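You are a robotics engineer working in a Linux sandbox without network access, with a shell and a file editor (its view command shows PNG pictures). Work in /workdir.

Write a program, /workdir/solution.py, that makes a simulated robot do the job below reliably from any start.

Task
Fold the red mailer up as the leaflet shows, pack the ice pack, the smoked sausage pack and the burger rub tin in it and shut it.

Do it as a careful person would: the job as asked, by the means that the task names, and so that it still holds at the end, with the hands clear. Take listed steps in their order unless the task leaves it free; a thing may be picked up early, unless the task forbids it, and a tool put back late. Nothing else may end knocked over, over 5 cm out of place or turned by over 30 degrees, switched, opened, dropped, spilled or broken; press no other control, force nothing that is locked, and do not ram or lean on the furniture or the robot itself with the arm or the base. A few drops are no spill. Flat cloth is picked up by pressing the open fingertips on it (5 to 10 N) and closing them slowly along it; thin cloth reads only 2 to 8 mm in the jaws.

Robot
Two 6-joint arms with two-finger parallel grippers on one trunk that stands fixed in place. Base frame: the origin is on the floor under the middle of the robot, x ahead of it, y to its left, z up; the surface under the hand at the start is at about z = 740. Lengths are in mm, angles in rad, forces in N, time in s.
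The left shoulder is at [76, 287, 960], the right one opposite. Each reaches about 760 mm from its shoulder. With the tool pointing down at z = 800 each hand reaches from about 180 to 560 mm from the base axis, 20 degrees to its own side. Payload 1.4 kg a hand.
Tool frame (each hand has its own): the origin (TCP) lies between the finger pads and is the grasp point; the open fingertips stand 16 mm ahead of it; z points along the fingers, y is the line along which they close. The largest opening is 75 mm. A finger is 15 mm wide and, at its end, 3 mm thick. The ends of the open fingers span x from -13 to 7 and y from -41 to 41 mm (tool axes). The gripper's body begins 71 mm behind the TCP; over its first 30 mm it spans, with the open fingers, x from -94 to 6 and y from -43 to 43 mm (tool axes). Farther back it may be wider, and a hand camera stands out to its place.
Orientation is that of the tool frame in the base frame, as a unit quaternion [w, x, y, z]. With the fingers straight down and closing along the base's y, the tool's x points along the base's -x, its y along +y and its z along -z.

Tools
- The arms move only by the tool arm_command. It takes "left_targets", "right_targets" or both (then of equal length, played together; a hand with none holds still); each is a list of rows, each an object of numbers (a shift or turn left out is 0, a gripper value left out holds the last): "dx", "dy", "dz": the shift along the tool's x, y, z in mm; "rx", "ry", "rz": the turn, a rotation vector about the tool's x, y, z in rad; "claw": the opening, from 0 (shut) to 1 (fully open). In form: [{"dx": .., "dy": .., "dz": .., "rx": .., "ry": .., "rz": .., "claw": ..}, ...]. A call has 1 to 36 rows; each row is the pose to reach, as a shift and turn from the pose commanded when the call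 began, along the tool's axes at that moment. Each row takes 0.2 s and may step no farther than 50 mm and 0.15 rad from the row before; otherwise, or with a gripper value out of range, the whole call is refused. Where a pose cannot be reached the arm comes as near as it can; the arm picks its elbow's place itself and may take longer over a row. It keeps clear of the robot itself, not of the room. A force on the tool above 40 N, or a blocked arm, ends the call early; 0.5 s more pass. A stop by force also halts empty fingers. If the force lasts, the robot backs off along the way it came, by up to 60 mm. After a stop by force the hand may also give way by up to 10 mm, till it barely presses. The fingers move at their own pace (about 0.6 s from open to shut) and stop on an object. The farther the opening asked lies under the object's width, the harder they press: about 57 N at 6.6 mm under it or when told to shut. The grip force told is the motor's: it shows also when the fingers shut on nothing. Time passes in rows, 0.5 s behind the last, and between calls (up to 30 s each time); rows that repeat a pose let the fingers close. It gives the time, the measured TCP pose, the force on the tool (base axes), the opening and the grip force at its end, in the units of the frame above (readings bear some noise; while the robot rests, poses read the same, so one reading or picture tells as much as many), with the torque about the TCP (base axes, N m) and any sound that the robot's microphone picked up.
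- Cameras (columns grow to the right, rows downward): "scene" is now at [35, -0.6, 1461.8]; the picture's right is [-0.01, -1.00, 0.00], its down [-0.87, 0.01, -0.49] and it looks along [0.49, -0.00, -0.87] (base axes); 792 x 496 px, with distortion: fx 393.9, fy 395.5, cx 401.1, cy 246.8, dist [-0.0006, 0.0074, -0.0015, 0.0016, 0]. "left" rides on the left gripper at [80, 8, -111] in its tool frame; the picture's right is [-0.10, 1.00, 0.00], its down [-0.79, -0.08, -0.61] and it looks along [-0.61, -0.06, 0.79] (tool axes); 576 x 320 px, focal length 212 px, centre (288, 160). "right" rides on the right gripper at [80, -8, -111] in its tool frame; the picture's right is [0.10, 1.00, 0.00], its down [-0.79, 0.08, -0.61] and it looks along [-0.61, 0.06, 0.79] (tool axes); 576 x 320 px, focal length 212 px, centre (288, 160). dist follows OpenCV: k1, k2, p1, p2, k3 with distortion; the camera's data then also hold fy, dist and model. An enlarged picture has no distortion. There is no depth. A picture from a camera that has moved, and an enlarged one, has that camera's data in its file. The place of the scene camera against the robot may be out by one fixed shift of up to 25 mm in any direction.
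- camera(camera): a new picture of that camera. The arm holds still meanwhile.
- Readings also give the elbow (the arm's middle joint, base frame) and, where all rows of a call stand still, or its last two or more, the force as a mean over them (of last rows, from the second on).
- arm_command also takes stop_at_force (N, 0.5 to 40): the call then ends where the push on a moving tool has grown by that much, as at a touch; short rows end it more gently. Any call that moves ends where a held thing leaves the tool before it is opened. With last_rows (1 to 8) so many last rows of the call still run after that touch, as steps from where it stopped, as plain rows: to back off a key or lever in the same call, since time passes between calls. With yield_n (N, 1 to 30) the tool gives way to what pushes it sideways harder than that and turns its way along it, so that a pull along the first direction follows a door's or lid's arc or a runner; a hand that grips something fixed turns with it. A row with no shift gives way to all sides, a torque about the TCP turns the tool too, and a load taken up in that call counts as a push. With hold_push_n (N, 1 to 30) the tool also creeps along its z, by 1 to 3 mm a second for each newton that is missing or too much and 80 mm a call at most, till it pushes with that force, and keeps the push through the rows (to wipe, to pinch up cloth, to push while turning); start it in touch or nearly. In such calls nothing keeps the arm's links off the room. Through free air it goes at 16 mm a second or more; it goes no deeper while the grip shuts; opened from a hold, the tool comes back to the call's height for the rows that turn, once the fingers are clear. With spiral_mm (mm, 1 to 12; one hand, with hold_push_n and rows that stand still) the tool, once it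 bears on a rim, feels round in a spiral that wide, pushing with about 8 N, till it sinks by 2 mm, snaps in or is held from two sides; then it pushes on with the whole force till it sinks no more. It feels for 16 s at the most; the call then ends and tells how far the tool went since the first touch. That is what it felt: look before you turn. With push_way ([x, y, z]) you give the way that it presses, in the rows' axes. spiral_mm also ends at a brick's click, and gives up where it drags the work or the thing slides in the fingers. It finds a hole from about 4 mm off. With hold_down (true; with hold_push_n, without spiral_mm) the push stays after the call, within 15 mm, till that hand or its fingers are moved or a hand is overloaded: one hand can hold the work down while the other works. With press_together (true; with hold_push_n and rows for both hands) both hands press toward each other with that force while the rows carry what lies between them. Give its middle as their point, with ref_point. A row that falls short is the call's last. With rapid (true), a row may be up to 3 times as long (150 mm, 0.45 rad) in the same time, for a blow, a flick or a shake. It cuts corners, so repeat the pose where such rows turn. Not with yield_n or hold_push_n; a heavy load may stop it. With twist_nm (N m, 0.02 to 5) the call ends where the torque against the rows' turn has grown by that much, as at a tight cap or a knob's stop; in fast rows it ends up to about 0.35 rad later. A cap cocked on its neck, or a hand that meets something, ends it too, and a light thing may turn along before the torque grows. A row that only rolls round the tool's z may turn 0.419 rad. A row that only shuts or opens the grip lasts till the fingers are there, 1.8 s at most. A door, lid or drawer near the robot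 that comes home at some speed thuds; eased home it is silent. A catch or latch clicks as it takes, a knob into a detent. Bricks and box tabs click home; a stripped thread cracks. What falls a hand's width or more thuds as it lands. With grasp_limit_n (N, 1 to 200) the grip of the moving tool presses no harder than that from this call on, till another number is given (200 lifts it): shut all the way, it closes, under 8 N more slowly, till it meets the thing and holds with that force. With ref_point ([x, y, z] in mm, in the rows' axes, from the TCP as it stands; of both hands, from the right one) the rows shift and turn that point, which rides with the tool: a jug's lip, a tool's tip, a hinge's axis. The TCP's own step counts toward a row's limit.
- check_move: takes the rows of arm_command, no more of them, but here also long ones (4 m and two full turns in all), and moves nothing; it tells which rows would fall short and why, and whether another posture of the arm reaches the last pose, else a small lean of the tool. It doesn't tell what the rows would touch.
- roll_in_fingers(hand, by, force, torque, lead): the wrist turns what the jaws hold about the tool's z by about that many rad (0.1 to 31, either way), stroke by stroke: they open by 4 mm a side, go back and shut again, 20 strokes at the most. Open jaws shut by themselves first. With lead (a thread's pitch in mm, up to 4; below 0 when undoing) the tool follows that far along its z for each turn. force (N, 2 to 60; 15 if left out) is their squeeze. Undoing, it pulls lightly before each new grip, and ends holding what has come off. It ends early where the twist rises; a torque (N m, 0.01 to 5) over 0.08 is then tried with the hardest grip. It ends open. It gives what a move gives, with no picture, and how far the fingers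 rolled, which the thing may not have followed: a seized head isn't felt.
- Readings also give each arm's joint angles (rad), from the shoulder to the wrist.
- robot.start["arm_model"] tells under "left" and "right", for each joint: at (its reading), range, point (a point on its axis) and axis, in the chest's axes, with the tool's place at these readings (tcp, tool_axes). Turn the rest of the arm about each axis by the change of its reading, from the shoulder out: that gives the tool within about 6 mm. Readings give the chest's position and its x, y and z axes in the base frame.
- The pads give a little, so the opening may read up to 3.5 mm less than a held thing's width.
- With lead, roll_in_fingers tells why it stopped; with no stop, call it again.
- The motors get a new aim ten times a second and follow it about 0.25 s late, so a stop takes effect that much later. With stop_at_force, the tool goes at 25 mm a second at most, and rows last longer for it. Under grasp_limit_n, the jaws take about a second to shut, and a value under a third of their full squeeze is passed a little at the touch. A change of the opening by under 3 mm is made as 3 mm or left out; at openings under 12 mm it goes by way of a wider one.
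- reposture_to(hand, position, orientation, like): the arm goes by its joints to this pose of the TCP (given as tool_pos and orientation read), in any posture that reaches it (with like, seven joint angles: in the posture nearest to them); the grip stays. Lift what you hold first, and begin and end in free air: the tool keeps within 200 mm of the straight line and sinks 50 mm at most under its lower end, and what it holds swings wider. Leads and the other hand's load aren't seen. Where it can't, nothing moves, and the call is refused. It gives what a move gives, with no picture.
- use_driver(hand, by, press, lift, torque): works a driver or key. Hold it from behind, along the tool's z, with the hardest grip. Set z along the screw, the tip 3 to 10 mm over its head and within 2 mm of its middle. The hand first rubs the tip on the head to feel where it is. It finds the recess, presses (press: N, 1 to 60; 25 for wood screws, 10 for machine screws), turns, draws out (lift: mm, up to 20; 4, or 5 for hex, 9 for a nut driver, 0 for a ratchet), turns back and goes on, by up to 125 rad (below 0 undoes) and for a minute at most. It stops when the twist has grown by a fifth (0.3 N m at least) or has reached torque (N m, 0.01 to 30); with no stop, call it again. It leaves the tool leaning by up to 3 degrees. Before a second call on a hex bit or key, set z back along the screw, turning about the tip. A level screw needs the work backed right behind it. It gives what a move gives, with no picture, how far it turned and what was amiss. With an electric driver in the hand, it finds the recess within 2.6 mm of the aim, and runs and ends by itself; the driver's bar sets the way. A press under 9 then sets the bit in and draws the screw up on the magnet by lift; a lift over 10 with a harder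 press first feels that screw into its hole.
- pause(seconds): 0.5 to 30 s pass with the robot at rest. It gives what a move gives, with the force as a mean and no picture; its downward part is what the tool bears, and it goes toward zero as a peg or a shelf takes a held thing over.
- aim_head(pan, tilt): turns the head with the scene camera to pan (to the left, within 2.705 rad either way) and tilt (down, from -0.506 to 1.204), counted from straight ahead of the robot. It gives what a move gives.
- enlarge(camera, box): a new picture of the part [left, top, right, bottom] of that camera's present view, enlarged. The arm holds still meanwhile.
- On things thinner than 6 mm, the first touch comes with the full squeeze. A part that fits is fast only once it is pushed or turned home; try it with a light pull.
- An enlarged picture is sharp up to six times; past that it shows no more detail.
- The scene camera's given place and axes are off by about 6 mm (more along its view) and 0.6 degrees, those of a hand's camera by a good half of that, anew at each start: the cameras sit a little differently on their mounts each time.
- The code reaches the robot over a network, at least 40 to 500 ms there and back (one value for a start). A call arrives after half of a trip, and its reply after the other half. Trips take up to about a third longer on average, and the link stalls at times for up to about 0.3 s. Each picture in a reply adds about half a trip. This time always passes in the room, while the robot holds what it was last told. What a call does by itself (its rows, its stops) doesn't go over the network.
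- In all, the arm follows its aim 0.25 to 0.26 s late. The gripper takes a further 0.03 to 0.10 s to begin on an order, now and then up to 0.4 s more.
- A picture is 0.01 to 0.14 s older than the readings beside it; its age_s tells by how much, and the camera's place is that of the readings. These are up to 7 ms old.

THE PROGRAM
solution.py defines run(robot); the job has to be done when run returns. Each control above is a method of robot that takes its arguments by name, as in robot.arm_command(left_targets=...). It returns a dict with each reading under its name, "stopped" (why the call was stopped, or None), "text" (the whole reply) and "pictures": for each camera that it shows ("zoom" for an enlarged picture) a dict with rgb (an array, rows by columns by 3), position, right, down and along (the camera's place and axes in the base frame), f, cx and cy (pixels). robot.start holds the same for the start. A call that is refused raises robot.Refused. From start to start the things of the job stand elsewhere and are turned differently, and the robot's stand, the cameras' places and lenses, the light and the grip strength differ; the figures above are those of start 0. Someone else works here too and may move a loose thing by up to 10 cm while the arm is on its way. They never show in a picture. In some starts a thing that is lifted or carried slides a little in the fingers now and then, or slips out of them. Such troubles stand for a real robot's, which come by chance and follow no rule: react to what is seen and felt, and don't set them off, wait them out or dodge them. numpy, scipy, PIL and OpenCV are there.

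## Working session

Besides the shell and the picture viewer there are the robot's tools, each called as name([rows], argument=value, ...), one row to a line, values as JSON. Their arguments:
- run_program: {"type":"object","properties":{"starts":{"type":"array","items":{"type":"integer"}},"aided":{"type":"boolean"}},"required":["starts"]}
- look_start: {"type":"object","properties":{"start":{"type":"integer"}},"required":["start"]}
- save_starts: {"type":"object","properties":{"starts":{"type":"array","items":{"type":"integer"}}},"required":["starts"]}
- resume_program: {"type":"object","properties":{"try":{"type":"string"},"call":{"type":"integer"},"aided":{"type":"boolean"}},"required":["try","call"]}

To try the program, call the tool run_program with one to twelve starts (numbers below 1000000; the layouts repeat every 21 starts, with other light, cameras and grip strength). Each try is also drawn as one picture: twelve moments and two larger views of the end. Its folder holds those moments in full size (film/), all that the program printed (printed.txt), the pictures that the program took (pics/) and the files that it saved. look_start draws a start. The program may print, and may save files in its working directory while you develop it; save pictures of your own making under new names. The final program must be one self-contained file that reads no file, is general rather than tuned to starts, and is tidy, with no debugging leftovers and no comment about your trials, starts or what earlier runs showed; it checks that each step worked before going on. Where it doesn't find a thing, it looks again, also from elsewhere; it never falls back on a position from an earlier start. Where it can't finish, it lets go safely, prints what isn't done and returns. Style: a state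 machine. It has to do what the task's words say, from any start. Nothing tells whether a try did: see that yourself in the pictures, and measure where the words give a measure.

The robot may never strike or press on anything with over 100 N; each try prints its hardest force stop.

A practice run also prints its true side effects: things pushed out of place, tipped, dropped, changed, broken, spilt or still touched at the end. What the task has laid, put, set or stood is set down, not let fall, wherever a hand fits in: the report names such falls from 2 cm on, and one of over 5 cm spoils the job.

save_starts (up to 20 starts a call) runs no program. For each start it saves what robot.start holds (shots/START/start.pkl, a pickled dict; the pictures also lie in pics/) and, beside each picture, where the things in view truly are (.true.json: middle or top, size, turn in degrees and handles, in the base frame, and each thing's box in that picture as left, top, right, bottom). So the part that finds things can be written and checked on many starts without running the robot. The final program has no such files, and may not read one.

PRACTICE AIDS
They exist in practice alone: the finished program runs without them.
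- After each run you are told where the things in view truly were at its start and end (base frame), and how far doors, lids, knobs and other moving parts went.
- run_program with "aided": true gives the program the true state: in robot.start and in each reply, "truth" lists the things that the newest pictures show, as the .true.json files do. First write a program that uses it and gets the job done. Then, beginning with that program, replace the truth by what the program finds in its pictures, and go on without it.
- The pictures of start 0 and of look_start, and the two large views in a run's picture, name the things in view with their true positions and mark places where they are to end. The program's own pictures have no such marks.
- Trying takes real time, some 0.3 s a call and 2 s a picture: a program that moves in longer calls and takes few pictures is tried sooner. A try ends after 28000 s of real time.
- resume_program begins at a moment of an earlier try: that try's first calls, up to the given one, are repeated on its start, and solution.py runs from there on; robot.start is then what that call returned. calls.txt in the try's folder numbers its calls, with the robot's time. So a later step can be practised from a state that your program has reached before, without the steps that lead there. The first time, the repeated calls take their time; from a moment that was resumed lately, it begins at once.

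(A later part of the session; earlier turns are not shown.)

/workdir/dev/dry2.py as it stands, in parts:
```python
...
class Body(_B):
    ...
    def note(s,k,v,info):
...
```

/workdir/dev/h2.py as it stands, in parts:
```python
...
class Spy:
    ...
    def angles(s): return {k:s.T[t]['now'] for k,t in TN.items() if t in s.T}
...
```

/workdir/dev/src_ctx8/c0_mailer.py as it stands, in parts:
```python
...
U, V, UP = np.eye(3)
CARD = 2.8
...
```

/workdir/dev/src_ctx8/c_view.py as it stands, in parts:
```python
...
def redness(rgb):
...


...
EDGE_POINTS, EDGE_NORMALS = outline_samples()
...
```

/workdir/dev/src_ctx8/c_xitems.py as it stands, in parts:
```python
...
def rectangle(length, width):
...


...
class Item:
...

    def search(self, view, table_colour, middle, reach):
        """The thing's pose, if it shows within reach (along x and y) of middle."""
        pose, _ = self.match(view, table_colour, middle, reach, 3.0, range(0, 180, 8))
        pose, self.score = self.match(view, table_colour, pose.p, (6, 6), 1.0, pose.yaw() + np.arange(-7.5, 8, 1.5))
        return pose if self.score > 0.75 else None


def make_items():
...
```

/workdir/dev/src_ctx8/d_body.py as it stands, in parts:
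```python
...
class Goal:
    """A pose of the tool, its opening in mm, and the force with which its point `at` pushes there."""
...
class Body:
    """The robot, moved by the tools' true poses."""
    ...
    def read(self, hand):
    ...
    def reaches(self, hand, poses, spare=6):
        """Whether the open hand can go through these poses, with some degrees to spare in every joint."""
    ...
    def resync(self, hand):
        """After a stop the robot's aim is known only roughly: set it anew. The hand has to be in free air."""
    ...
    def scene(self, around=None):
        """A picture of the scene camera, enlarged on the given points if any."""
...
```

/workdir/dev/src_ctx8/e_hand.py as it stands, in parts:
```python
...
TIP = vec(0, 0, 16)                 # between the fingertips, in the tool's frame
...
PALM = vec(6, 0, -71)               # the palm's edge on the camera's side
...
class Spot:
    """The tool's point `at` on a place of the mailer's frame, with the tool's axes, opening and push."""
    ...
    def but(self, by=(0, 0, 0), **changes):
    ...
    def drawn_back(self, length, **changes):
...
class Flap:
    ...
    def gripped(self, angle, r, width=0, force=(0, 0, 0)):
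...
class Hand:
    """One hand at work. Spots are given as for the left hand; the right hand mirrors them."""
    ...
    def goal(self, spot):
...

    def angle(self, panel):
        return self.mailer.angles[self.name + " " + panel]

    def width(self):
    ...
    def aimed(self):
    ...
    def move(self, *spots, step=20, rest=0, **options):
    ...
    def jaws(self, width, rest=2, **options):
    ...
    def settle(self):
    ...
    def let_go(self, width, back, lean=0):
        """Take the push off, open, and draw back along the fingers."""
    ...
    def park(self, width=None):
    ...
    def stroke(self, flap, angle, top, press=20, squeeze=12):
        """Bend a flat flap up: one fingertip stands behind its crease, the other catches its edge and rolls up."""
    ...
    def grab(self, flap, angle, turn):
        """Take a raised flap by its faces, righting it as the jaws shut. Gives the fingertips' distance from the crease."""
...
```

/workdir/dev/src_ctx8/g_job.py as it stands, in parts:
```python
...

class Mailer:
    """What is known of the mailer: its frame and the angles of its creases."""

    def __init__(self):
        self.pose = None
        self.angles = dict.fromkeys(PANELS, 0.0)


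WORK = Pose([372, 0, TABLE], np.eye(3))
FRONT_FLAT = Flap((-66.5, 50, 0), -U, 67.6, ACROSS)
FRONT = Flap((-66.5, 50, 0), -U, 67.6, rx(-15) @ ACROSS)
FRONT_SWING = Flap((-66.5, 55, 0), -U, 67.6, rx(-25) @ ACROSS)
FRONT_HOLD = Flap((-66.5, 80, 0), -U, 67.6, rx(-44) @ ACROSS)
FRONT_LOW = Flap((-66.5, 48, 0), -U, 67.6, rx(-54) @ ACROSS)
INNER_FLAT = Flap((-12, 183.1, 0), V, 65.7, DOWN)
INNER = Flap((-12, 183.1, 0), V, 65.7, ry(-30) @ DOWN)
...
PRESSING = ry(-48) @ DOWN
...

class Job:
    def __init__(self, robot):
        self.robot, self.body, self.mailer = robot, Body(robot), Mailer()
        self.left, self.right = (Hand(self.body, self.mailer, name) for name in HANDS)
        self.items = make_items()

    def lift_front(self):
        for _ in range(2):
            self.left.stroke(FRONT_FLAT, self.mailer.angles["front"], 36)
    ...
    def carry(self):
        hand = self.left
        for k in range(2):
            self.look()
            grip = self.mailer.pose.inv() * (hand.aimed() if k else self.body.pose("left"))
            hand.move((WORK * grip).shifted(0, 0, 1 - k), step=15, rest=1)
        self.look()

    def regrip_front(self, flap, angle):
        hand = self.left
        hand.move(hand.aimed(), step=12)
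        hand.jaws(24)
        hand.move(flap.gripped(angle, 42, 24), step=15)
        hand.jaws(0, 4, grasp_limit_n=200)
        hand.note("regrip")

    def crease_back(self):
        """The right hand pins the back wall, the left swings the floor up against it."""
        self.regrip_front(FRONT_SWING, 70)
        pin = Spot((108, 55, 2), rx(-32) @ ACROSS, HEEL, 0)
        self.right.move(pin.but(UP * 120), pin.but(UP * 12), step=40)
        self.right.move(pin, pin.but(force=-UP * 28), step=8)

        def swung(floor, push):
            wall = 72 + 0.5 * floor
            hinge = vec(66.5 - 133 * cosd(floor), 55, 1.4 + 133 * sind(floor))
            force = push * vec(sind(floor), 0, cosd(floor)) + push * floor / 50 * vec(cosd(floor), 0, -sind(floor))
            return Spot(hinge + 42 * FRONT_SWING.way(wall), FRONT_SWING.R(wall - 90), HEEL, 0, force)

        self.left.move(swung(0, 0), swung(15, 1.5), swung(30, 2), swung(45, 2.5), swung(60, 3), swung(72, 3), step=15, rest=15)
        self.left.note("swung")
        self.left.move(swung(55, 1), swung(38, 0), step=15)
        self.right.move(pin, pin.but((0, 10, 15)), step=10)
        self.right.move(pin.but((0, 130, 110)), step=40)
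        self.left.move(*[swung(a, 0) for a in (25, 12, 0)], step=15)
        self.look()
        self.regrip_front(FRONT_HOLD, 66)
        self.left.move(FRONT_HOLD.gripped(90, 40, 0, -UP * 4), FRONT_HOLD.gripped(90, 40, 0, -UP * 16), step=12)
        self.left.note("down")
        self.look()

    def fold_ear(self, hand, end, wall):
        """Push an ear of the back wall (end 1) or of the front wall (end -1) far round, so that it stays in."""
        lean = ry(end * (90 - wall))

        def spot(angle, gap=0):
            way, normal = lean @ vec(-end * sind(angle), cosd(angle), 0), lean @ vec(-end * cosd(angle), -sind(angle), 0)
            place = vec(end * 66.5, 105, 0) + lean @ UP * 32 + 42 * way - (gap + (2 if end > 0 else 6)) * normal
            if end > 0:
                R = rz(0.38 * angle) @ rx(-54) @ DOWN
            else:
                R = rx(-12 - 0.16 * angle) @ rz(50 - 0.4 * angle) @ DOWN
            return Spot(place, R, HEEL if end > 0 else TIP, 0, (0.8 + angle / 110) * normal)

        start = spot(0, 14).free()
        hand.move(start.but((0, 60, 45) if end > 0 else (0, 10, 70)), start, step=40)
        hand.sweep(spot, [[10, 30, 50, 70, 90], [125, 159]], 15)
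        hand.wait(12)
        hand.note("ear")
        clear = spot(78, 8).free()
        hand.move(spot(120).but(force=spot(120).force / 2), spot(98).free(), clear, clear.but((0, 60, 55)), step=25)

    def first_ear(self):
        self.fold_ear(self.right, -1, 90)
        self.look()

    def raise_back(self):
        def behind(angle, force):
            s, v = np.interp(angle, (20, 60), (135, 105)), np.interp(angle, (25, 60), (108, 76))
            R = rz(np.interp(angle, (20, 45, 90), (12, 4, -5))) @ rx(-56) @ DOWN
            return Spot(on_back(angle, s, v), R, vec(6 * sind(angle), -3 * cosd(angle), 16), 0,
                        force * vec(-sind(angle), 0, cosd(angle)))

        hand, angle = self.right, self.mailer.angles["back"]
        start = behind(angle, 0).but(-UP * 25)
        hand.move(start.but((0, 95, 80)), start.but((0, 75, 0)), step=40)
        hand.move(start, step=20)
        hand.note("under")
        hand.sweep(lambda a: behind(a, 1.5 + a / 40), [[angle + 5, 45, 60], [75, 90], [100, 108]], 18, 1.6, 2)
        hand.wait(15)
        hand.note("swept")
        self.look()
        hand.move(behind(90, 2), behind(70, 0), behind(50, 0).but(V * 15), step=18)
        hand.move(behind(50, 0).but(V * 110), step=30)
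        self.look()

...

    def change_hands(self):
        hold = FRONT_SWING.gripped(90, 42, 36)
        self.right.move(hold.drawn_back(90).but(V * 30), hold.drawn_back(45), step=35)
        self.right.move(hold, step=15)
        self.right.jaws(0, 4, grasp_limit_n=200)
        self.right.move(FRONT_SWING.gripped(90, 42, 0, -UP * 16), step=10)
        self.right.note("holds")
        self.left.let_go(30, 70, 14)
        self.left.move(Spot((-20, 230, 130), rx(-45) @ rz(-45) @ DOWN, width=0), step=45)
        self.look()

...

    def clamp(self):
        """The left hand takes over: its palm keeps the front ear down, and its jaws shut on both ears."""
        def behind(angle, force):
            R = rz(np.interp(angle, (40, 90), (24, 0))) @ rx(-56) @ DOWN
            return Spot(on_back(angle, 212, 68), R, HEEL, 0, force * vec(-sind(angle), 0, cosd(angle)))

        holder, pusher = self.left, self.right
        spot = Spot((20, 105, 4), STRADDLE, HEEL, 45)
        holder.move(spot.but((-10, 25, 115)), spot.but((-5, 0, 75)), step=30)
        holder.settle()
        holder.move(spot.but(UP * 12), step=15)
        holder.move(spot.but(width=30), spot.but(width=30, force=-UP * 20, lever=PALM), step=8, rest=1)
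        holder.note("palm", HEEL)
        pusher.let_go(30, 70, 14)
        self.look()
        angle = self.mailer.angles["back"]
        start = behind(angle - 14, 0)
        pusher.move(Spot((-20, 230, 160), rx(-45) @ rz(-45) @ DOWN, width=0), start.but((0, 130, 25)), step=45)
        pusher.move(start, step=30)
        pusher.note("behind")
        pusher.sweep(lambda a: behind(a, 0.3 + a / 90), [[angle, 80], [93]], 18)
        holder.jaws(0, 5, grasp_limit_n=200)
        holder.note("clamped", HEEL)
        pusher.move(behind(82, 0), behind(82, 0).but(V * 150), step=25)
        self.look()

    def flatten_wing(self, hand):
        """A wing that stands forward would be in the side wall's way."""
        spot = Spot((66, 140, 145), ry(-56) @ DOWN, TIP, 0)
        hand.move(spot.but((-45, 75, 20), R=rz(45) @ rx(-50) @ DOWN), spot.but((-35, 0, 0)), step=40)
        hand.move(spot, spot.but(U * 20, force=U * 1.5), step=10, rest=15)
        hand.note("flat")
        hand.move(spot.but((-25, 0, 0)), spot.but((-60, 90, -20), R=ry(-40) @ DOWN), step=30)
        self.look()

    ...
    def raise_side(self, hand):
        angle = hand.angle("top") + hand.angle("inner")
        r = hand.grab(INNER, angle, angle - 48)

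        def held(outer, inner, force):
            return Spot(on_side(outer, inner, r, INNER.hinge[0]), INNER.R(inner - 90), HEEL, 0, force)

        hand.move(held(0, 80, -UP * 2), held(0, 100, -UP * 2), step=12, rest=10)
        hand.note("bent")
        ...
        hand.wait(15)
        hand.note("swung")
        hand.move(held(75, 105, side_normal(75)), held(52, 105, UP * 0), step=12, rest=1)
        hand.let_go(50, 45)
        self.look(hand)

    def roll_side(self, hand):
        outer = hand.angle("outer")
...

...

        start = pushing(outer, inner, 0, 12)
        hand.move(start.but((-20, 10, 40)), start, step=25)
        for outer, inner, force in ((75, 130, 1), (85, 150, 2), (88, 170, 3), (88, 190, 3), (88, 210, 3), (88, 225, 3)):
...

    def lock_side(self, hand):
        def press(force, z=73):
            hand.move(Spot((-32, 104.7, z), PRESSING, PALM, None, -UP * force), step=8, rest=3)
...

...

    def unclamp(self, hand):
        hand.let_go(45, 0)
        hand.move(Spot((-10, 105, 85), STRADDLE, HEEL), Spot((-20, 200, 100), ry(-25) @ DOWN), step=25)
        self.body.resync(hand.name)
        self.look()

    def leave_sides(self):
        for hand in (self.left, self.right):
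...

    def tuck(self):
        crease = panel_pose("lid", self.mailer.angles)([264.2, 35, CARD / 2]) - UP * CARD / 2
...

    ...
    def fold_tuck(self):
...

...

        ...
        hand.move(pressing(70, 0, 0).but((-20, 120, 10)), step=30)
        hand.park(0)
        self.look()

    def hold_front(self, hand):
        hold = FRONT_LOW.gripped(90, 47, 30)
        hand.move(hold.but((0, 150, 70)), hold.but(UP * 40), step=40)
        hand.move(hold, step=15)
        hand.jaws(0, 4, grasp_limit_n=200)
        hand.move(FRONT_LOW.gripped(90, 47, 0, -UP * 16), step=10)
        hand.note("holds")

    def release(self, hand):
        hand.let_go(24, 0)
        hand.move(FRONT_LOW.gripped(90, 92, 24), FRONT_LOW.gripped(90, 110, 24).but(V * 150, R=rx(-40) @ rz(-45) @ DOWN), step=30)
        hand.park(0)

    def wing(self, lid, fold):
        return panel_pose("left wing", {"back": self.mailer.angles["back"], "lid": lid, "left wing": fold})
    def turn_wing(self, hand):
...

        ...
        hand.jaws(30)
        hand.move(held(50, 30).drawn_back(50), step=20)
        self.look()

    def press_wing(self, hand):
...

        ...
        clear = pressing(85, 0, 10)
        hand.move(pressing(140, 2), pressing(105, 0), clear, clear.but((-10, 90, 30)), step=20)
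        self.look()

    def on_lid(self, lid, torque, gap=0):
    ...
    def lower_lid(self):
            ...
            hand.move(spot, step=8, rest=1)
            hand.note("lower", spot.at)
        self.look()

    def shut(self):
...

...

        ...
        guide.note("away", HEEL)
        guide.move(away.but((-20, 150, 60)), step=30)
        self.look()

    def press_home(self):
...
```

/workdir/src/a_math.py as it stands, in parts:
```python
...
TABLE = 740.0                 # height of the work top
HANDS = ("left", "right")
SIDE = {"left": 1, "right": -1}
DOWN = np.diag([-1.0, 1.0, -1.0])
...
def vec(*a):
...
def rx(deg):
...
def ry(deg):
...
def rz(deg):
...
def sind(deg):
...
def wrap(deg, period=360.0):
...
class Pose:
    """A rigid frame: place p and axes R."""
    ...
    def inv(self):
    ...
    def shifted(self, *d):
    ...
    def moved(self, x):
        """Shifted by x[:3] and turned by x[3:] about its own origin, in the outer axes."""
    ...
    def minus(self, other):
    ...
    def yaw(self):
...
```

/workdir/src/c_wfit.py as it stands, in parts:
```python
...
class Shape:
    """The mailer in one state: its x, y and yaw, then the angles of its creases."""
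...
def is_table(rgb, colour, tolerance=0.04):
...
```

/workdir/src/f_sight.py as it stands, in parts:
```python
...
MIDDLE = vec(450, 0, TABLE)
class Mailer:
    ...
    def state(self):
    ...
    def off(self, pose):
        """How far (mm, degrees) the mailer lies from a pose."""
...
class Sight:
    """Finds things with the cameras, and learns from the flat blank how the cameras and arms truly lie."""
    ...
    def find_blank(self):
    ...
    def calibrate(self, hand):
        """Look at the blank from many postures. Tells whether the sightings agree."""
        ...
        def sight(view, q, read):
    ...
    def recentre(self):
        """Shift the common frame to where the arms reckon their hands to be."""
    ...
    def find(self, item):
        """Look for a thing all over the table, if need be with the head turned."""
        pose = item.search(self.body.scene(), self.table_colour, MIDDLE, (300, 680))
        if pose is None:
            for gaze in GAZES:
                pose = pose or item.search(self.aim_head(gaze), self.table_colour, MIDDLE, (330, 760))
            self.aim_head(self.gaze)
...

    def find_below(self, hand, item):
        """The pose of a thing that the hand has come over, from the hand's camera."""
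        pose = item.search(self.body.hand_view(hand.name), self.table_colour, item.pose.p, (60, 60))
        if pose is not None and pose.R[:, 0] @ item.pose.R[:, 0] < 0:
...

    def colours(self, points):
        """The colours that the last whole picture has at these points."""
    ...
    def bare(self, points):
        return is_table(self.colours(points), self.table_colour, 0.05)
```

```bash
cd /workdir && python3 - <<'E'
s=open('src/g_job.py').read()
def cut(a,b): 
    i=s.index(a); j=s.index(b,i); return s[:i],s[j:]
def rep(a,b,new):
    global s
    x,y=cut(a,b); s=x+new+y
def sub(a,b):
    global s
    assert s.count(a)==1,(s.count(a),a); s=s.replace(a,b)
rep('class Mailer:','FRONT_FLAT =','''# Where the mailer is worked on: the first of these that leaves the flat lid room, and later the last two.
FLAT_PLACES = [Pose([x, y, TABLE], rz(2)) for x, y in ((368, 0), (364, -25), (360, -50), (357, -80))]
WORK = Pose([376, 10, TABLE], rz(2))
SIDE_WORK = Pose([386, 0, TABLE], rz(0))
ELBOW_ROOM = vec((-160, 300, 0), (120, 300, 0), (270, 190, 0), (345, 110, 0),
                 (345, -110, 0), (270, -190, 0), (120, -300, 0), (-160, -300, 0))
PACKING_LEANS = (26, 16)

''')
rep('class Job:','    def regrip_front','''def overlap(a, b):
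    a, b = (cv2.convexHull(np.array(points[:, :2], "f4")) for points in (a, b))
    return cv2.intersectConvexConvex(a, b)[0] > 1


class Job:
    """The states of the job. Each does one step and tells whether it worked."""

    def __init__(self, robot):
        self.body, self.mailer, self.items = Body(robot), Mailer(), make_items()
        self.sight = Sight(self.body, self.mailer)
        self.left, self.right = self.hands = [Hand(self.body, self.mailer, name) for name in HANDS]
        self.flat_place = None

    def look(self, expected=None, slack=1.0):
        self.sight.look(expected, slack)
        return self.mailer.angles

    # ---- getting ready

    def survey(self):
        for hand in self.hands:
            hand.move(Goal(hand.parking, 75), step=45)
        if not self.sight.find_blank():
            return False
        blank = self.mailer.pose
        for hand in self.hands:
            agreed = self.sight.calibrate(hand)
            self.look()
            moved, self.mailer.pose = self.mailer.off(blank), blank
            if not agreed or max(moved) > 3:
                return False
        self.sight.recentre()
        return True

    def choose_flat_place(self):
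        lid = (EDGE_POINTS + 8 * EDGE_NORMALS)[EDGE_POINTS[:, 0] > 60]

        def blocked(place):
            points = place(lid)
            free = self.sight.bare(points) | (redness(self.sight.colours(points)) > 0.1)
            for item in self.items:
                free |= (np.abs(item.pose.inv()(points)[:, :2]) < (item.length / 2 + 25, item.width / 2 + 25)).all(1)
            for outline in Shape(self.mailer.state()).outlines:
                free |= np.linalg.norm(points[:, None] - self.mailer.pose(EDGE_POINTS), axis=2).min(1) < 8
            return max((~free).sum(), 3)

        return min(FLAT_PLACES, key=blocked)

    def in_the_way(self, outline):
        way = self.flat_place.minus(self.mailer.pose)
        blanks = [self.mailer.pose.moved(way * t)(EDGE_POINTS + 15 * EDGE_NORMALS) for t in np.linspace(0, 1, 6)]
        return any(overlap(outline, area) for area in blanks + [self.flat_place(ELBOW_ROOM), WORK(ELBOW_ROOM)])

    def clear(self):
        """Set aside the things that lie where the blank or the hands will pass."""
        for _ in range(3):
            self.look()
            if not all([self.sight.find(item) for item in self.items]):
                return False
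            self.flat_place = self.flat_place or self.choose_flat_place()
            in_the_way = [item for item in self.items if self.in_the_way(item.outline())]
            for item in in_the_way:
                self.set_aside(item, self.in_the_way)
            if not in_the_way:
                break
        return True

    def square(self):
        """Both hands press on the blank and slide it to its place."""
        for _ in range(6):
            self.look(slack=2)
            pose, way = self.mailer.pose, self.flat_place.minus(self.mailer.pose)
            if -22 < way[0] < 6 and -45 < way[1] < 15 and abs(way[5]) < np.radians(6):
                return True
            way = (way + 6 * np.r_[U + V, 0, 0, 0]) * min(1.1, np.radians(45) / (abs(way[5]) + 1e-6))
            across = pose.moved(way / 2).R.T @ V

            def tips(share, height, force):
                goals = {}
                for hand in self.hands:
                    R = hand.own(Pose(UP, rx(-45) @ DOWN)).R
                    tip = pose.moved(way * share)(45 * U + SIDE[hand.name] * 110 * across) + UP * height
                    goals[hand.name] = Goal(Pose(tip - R @ TIP, R), 0, -UP * force)
                return goals

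            def go(step, *stages):
                self.body.move(step, **{h: [tips(*stage)[h] for stage in stages] for h in HANDS}, grasp_limit_n=200)

            go(45, (0, 110, 0), (0, 25, 0))
            go(10, (0, 5, 0), (0, 5, 6))
            go(12, *[(share, 5, 6) for share in (0.25, 0.5, 0.75, 1)])
            go(12, (0.97, 5, 0), (0.97, 30, 0))
            for hand in self.hands:
                hand.park()
            self.mailer.pose = pose.moved(way * 0.85)
        return False

    # ---- taking things up and setting them down

    def hand_for(self, item):
        return self.left if item.pose.p[1] > 0 else self.right

    def choose_grip(self, hand, pose, leans):
        """A thing's frame, turned so that the hand's camera is on its -x side, and the tool's pose in that frame."""
        if pose.R[:, 0] @ (pose.p - self.body.arm[hand.name].base) < 0:
            pose = pose * Pose(np.zeros(3), rz(180))
        for lean, turn in product(leans, (0, 180)):
            R, frame = ry(-lean) @ DOWN, pose * Pose(np.zeros(3), rz(turn))
            grip = Pose(vec(0, 0, 4 + 6 * sind(lean)) - R @ TIP, R)
            if self.can_hold(hand, frame * grip):
                return frame, grip
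        return pose, None

    def can_hold(self, hand, tool):
        return self.body.reaches(hand.name, [tool.shifted(0, 0, 100), tool * BACKED, tool.shifted(0, 0, -5)])

    def pick(self, hand, item, grip):
        hand.move(Goal((item.pose * grip * BACKED).shifted(0, 0, 50), 75), step=45)
        for _ in range(3):
            hand.move(item.pose * grip * BACKED, step=30, rest=1)
            seen = self.sight.find_below(hand, item)
            hand.note("over %.2f %s" % (item.score, seen and item.pose.inv()(seen.p)[:2].round()))
            if seen is None:
                return False
            moved, item.pose = np.linalg.norm(seen.p - item.pose.p), seen
            if moved < 15:
                break
        tool = item.pose * grip
        hand.move(tool.shifted(0, 0, 24), step=15)
        hand.settle()
        hand.move(tool.moved(hand.aimed().minus(tool.shifted(0, 0, 24)) * [1, 1, 0, 0, 0, 0]), step=10)
        hand.jaws(0, 6, grasp_limit_n=15)
        hand.note("picked")
        hand.move(tool.shifted(0, 0, 36), step=15)
        return hand.holds(item.width)

    def put(self, hand, item, tool):
        hand.settle()
        hand.move(tool, Goal(tool, force=-UP * 2), step=6, rest=1)
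        hand.note("placed")
        hand.jaws(item.width + 9)

    def free_place(self, hand, item, grip, unfit):
        """A bare piece of the table where the hand can set a thing down and take it up again."""
        base, room = self.body.arm[hand.name].base * (1 - UP), rectangle(item.length + 40, item.width + 60)
        patch = np.vstack([room * (a, b, 0) for a in np.linspace(0.1, 1, 6) for b in np.linspace(0.1, 1, 5)])
        places = []
        for x, y, turn in product(range(300, 600, 20), range(340, 560, 20), (0, -35, 35)):
            middle = vec(x, SIDE[hand.name] * y, TABLE)
            outward = np.degrees(np.arctan2(*(middle - base)[1::-1]))
            if abs(wrap(outward + turn - item.pose.yaw())) < 130:
                cost = np.hypot(x - 400, y - 380) + abs(turn) + 0.3 * np.linalg.norm(middle - item.pose.p)
                places.append((cost, Pose(middle, rz(outward + turn))))
        self.body.scene()
        for _, place in sorted(places, key=lambda p: p[0]):
            own = (np.abs(item.pose.inv()(place(patch))[:, :2]) < (item.length / 2 + 20, item.width / 2 + 20)).all(1)
            if ((self.sight.bare(place(patch)) | own).all() and not unfit(item.outline(place, 10))
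                    and self.can_hold(hand, place * grip) and self.choose_grip(hand, place, PACKING_LEANS)[1]):
                return place
        return None

    def set_aside(self, item, unfit):
        hand = self.hand_for(item)
        item.pose, grip = self.choose_grip(hand, item.pose, PACKING_LEANS + (38, 48))
        place = grip and self.free_place(hand, item, grip, unfit)
        hand.note("aside %s %s" % (item.name[:3], place and (place.p[:2].round(), round(place.yaw()))))
        if place is None:
            return
        if self.pick(hand, item, grip):
            hand.move((place * grip).shifted(0, 0, 36), step=20)
            if hand.holds(item.width):
                hand.move((place * grip).shifted(0, 0, 14), step=15)
                self.put(hand, item, place * grip)
        hand.jaws(75)
        hand.park()

    # ---- the front and the back wall

    def lift_front(self):
        for _ in range(4):
            self.left.stroke(FRONT_FLAT, self.mailer.angles["front"], 36)
            if self.look({"front": (20, 12)}, 1.5)["front"] > 20:
                return True
        return False

    def grip_front(self):
        hand = self.left
        r = hand.grab(FRONT, self.mailer.angles["front"], -15)
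        if not hand.holds(CARD):
            hand.let_go(60, 60)
            self.look({"front": (25, 25)}, 2)
            return False
        hand.move(*[FRONT.gripped(a, r, force=-UP * 5) for a in (80, 90, 100, 116)], step=12, rest=20)
        hand.note("turned")
        hand.move(*[FRONT.gripped(a, r, force=-UP) for a in (100, 85, 72)], step=12, rest=1)
        self.mailer.angles["front"] = 72
        self.carry(hand, self.flat_place)
        return hand.holds(CARD)

    def carry(self, hand, place, within=4.0):
        """The hand that holds the front wall slides the mailer to a place."""
        for k in range(3):
            self.look({"front": (self.mailer.angles["front"], 6)}, 2)
            shift, turn = self.mailer.off(place)
            if shift < within and turn < within / 2 or k == 2:
                break
            grip = self.mailer.pose.inv() * (hand.aimed() if k else self.body.pose(hand.name))
            hand.move((place * grip).shifted(0, 0, k == 0), step=15, rest=1)
            self.mailer.pose = place

''')
sub('''PACKING_LEANS = (26, 16)
''','''PACKING_LEANS = (26, 16)
BACKED = Pose([0, 0, -62], np.eye(3))
''')
sub('''            for outline in Shape(self.mailer.state()).outlines:
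                free |= np.linalg''','''            free |= np.linalg''')
sub('''        self.right.move(pin.but(UP * 120), pin.but(UP * 12), step=40)''','''        self.right.move(pin.but(UP * 120), pin.but(UP * 12), step=40, grasp_limit_n=200)''')
rep('''        self.look()
        self.regrip_front(FRONT_HOLD, 66)''','    def fold_ear','''        self.mailer.angles["front"] = 70
        return self.look({"back": (24, 10), "front": (70, 8)}, 2)["back"] > 16

    def stand_front(self):
        self.carry(self.left, WORK, 7)
        self.regrip_front(FRONT_HOLD, 66)
        self.left.move(FRONT_HOLD.gripped(90, 40, 0, -UP * 4), FRONT_HOLD.gripped(90, 40, 0, -UP * 16), step=12)
        self.left.note("down")
        return self.look({"front": (88, 8)})["front"] > 78 and self.left.holds(CARD)

''')
sub('''        lean = ry(end * (90 - wall))
''','''        wall, ear = (self.mailer.angles["back"] - 3, "back ear") if end > 0 else (90, "front ear")
        lean = ry(end * (90 - wall))
''')
sub("def fold_ear(self, hand, end, wall):","def fold_ear(self, hand, end):")
sub("R = rz(0.38 * angle) @ rx(-54) @ DOWN","R = rz(max(0.38 * angle, 24 + 0.1 * angle)) @ rx(-54) @ DOWN")
sub('''        start = spot(0, 14).free()
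        hand.move(start.but((0, 60, 45) if end > 0 else (0, 10, 70)), start, step=40)''','''        start = spot(0, 14 + 10 * (end > 0)).free()
        hand.move(start.but((-28, 60, 45) if end > 0 else (0, 10, 70)), start, step=40, grasp_limit_n=200)''')
rep('''
    def first_ear''','    def raise_back','''        return self.look({hand.part(ear): (80, 35), "back": (self.mailer.angles["back"], 5)})[hand.part(ear)] > 70

    def front_ear(self, hand):
        return self.fold_ear(hand, -1)

    def back_ear(self, hand):
        return self.fold_ear(hand, 1)

''')
sub('''        hand.note("swept")
        self.look()
''','''        hand.note("swept")
''')
rep('''        self.look()

    def second_ear''','    def change_hands','''        return self.look({"back": (56, 18), "right wing": (12, 12), "lid": (1, 4.5)}, 1.5)["back"] > 48

''')
rep('''        self.look()

    def left_ears''','    def clamp','''        self.carry(self.right, SIDE_WORK, 8)
        self.right.move(FRONT_SWING.gripped(90, 42, 0, -UP * 16), step=10)
        return self.right.holds(CARD)

''')
sub('''        pusher.let_go(30, 70, 14)
        self.look()
        angle = self.mailer.angles["back"]
''','''        pusher.let_go(30, 70, 14)
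        angle = self.look({"back": (self.mailer.angles["back"], 6)})["back"]
''')
sub('''behind(82, 0).but(V * 150), step=25)
        self.look()
''','''behind(82, 0).but(V * 150), step=25)
        return self.look({"back": (88, 10), "right wing": (pusher.angle("wing"), 8)})["back"] > 82

    # ---- the side walls
''')
sub('''        spot = Spot((66, 140, 145), ry''','''        if hand.angle("wing") < 3:
            return True
        spot = Spot((66, 140, 145), ry''')
rep('''        self.look()

    def lift_side''','''        def held(outer, inner''','''        return self.look({hand.part("wing"): (2, 8)})[hand.part("wing")] < 6

    def look_at_side(self, hand, outer, inner):
        hand.move(Spot((-12, 330, 130), ry(-15) @ DOWN), step=45)
        self.look({hand.part("outer"): outer, hand.part("inner"): inner, hand.part("top"): (4, 2)})
        return hand.angle("outer"), hand.angle("top") + hand.angle("inner")

    def lift_side(self, hand):
        hand.stroke(INNER_FLAT, sum(map(hand.angle, ("outer", "top", "inner"))), 42, 16, 9)
        return sum(self.look_at_side(hand, (1, 2), (18, 12))) > 18

    def raise_side(self, hand):
        angle = hand.angle("top") + hand.angle("inner")
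        r = hand.grab(INNER, angle, angle - 48)
        if not hand.holds(CARD):
            hand.let_go(60, 60)
            self.look_at_side(hand, (3, 8), (25, 20))
            return False

''')
sub('''        hand.let_go(50, 45)
        self.look(hand)
''','''        hand.let_go(50, 45)
        outer, inner = self.look_at_side(hand, (52, 14), (47, 14))
        return outer > 40 and inner > 30
''')
sub('''hand.move(start.but((-20, 10, 40)), start, step=25)''','''hand.move(start.but((-20, 40, 40)), start, step=30)''')
rep('''
    def lock_side''','    def unclamp','''        return hand.width() < 30

    def press_sides(self, hands, force, side=0.0):
        goals = {hand.name: hand.goal(Spot((-32, 104.7, 73), PRESSING, PALM, None, -UP * force + V * side)) for hand in hands}
        self.body.move(8, 4, **goals)
        for hand in hands:
            hand.note("press %d %d %s" % (force, side, self.body.robot.tab(hand.name)), PALM)

    def lock_side(self, hand):
        clicks = self.body.clicks
        for force in (4, 14, 22, 26, 30, 30, 30):
            if self.body.clicks < clicks + 2:
                self.press_sides([hand], force)
        self.press_sides([hand], 20)
        return True

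    def lock_both(self):
        for side in (0, 2, -2, 4, -4):
            for force in (4, 20, 30, 30):
                if self.body.clicks < 4:
                    self.press_sides(self.hands, force, side)
        return True

''')
sub('''        self.body.resync(hand.name)
        self.look()
''','''        self.body.resync(hand.name)
        self.look_at_side(hand, (1, 2), (hand.angle("inner"), 6))
        return True
''')
sub('''        self.press_sides([hand], 20)
''','''        self.press_sides([hand], 20)
        self.mailer.angles.update({hand.part("outer"): 90, hand.part("top"): 79, hand.part("inner"): 100})
''')
rep('''        self.look()

    def choose_grip(self, hand, item)''','    def tuck(self)','''        self.look({"front": (89, 3), "back": (89, 3)}, 2)
        return self.body.clicks >= 4

    # ---- packing

    def in_box(self, item):
        """The pose of a thing in the mailer's frame, if it shows there."""
        middle = self.mailer.pose([0, 0, CARD + item.height * self.items.index(item)])
        pose = item.search(self.body.scene(middle + rectangle(260, 320)), self.sight.table_colour, middle, (45, 70), 0.6)
        self.right.note("inbox %s %.2f %s" % (item.name[:3], item.score, pose and self.mailer.pose.inv()(pose.p).round()))
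        return pose and self.mailer.pose.inv() * pose

    def pack(self, item):
        self.look()
        if not self.sight.find(item):
            return False
        hand = self.hand_for(item)
        item.pose, grip = self.choose_grip(hand, item.pose, PACKING_LEANS)
        if grip is None:
            self.set_aside(item, lambda outline: overlap(outline, self.mailer.pose(rectangle(300, 500))))
            return False

        def held(u, v, z, tilt, turn=90):
            return self.mailer.pose * Pose([u, v * SIDE[hand.name], z], ry(-tilt) @ rz(-turn * SIDE[hand.name])) * grip

        floor = CARD + item.height * self.items.index(item)
        way = [held(-10, 220, 95, 15), held(0, 0, 95, 20), held(4, 0, floor + 25, 12)]
        if self.pick(hand, item, grip):
            via = [held(20, 370, 45, 0, 0)] if item.pose.R[1, 0] * SIDE[hand.name] > 0.3 else []
            hand.move(*via, held(0, 300, 50, 5, 75), step=25)
            if hand.holds(item.width):
                hand.move(*way[:2], step=25)
            if hand.holds(item.width):
                hand.move(way[2], step=15)
                self.put(hand, item, held(3, 0, floor + 4, 9))
                hand.move(*way[::-1], step=25)
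        hand.jaws(75)
        hand.park()
        self.look()
        return self.in_box(item) is not None

    # ---- the lid

''')
sub('''        hand.park(0)
        self.look()

    def hold_front''','''        hand.park(0)
        return self.look({"tuck": (80, 25), "lid": (1, 4.5)})["tuck"] > 72

    def hold_front''')
sub('''        hold = FRONT_LOW.gripped(90, 47, 30)
''','''        self.look()
        hold = FRONT_LOW.gripped(90, 47, 30)
''')
sub('''        hand.move(FRONT_LOW.gripped(90, 47, 0, -UP * 16), step=10)
        hand.note("holds")
''','''        self.carry(hand, SIDE_WORK, 10)
        hand.move(FRONT_LOW.gripped(90, 47, 0, -UP * 16), step=10)
        hand.note("holds")
        return hand.holds(CARD)
''')
sub('''R=rx(-40) @ rz(-45) @ DOWN), step=30)
        hand.park(0)
''','''R=rx(-40) @ rz(-45) @ DOWN), step=30)
        hand.park(0)
        return True
''')
sub('''drawn_back(50), step=20)
        self.look()
''','''drawn_back(50), step=20)
        return self.look({hand.part("wing"): (45, 20), "lid": (self.mailer.angles["lid"], 4.5)})[hand.part("wing")] > 35
''')
sub('''clear.but((-10, 90, 30)), step=20)
        self.look()
''','''clear.but((-10, 90, 30)), step=20)
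        return self.look({hand.part("wing"): (92, 25), "lid": (self.mailer.angles["lid"], 4.5)})[hand.part("wing")] > 88
''')
sub('''            hand.note("lower", spot.at)
        self.look()
''','''            hand.note("lower", spot.at)
        return self.look({"lid": (47, 14)}, 1.5)["lid"] > 38
''')
sub('''(-20, 150, 60)), step=30)
        self.look()
''','''(-20, 150, 60)), step=30)
        return self.look({"lid": (72, 10), "tuck": (100, 12)}, 1.5)["lid"] > 60
''')
sub('''        self.look()
        self.robot.pause(seconds=20)
        self.look()''','''        self.body.robot.pause(seconds=5)
        return self.look({"lid": (88, 14), "tuck": (89, 8)}, 1.5)["lid"] > 85''')
sub('''    def choose_flat_place''','''    def choose_flat_place''')
open('src/g_job.py','w').write(s)

s=open('src/e_hand.py').read()
sub('''    def angle(self, panel):
        return self.mailer.angles[self.name + " " + panel]
''','''    def part(self, panel):
        return self.name + " " + panel

    def angle(self, panel):
        return self.mailer.angles[self.part(panel)]

    def holds(self, width):
        """Whether the jaws stand as they do on a thing of that width."""
        return max(width - 7, 0.8) < self.width() < width + 3.5
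''')
open('src/e_hand.py','w').write(s)
s=open('src/c_xitems.py').read()
sub("def search(self, view, table_colour, middle, reach):","def search(self, view, table_colour, middle, reach, least):")
sub("self.score > 0.75","self.score > least")
open('src/c_xitems.py','w').write(s)
s=open('src/f_sight.py').read()
sub("        pose = item.search(self.body.scene(), self.table_colour, MIDDLE, (300, 680))","        least = 0.85 if item.band else 0.65\n        pose = item.search(self.body.scene(), self.table_colour, MIDDLE, (300, 680), least)")
sub("MIDDLE, (330, 760))","MIDDLE, (330, 760), least)")
sub("item.pose.p, (60, 60))","item.pose.p, (60, 60), 0.5)")
sub("        return is_table(self.colours(points), self.table_colour, 0.05)","        colours = self.colours(points)\n        return is_table(colours, self.table_colour, 0.05) & (colours.sum(-1) < 1.3 * self.table_colour.sum())")
open('src/f_sight.py','w').write(s)
E
cat > src/h_run.py <<'E'


# ---------------------------------------------------------------- the state machine

# Each state, in the order of the job: the state to go on from if it didn't work, and how often it may be tried.
STATES = {
    "survey": (None, 3),
    "clear": (None, 2),
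    "square": (None, 2),
    "lift_front": (None, 3),
    "grip_front": ("lift_front", 3),
    "crease_back": (None, 3),
    "stand_front": (None, 2),
    "front_ear right": (None, 3),
    "raise_back": (None, 3),
    "back_ear right": (None, 3),
    "lift_side right": (None, 4),
    "change_hands": (None, 1),
    "back_ear left": (None, 3),
    "front_ear left": (None, 3),
    "lift_side left": (None, 4),
    "clamp": (None, 1),
    "flatten_wing right": (None, 3),
    "raise_side right": (None, 2),
    "roll_side right": (None, 1),
    "lock_side right": (None, 1),
    "unclamp left": (None, 1),
    "raise_side left": (None, 2),
    "roll_side left": (None, 1),
    "lock_side left": (None, 1),
    "lock_both": (None, 1),
    "leave_sides": (None, 1),
    "pack ice": (None, 5),
    "pack sausage": (None, 5),
    "pack tin": (None, 5),
    "hold_front left": (None, 1),
    "fold_tuck": (None, 2),
    "turn_wing right": (None, 2),
    "press_wing right": (None, 2),
    "release left": (None, 1),
    "hold_front right": (None, 1),
    "turn_wing left": (None, 2),
    "press_wing left": (None, 2),
    "release right": (None, 1),
    "lower_lid": (None, 1),
    "shut": (None, 1),
    "press_home": (None, 1),
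}


def enter(job, state):
    subjects = dict(zip(HANDS + ("ice", "sausage", "tin"), job.hands + job.items))
    step, *words = state.split()
    return getattr(job, step)(*[subjects[word] for word in words])
E
python3 -m py_compile src/g_job.py && grep -n "self.look()" src/g_job.py | head -20
```

```text
70:            self.look()
98:            self.look()
486:        self.look()
511:        self.look()
554:        self.look()
```

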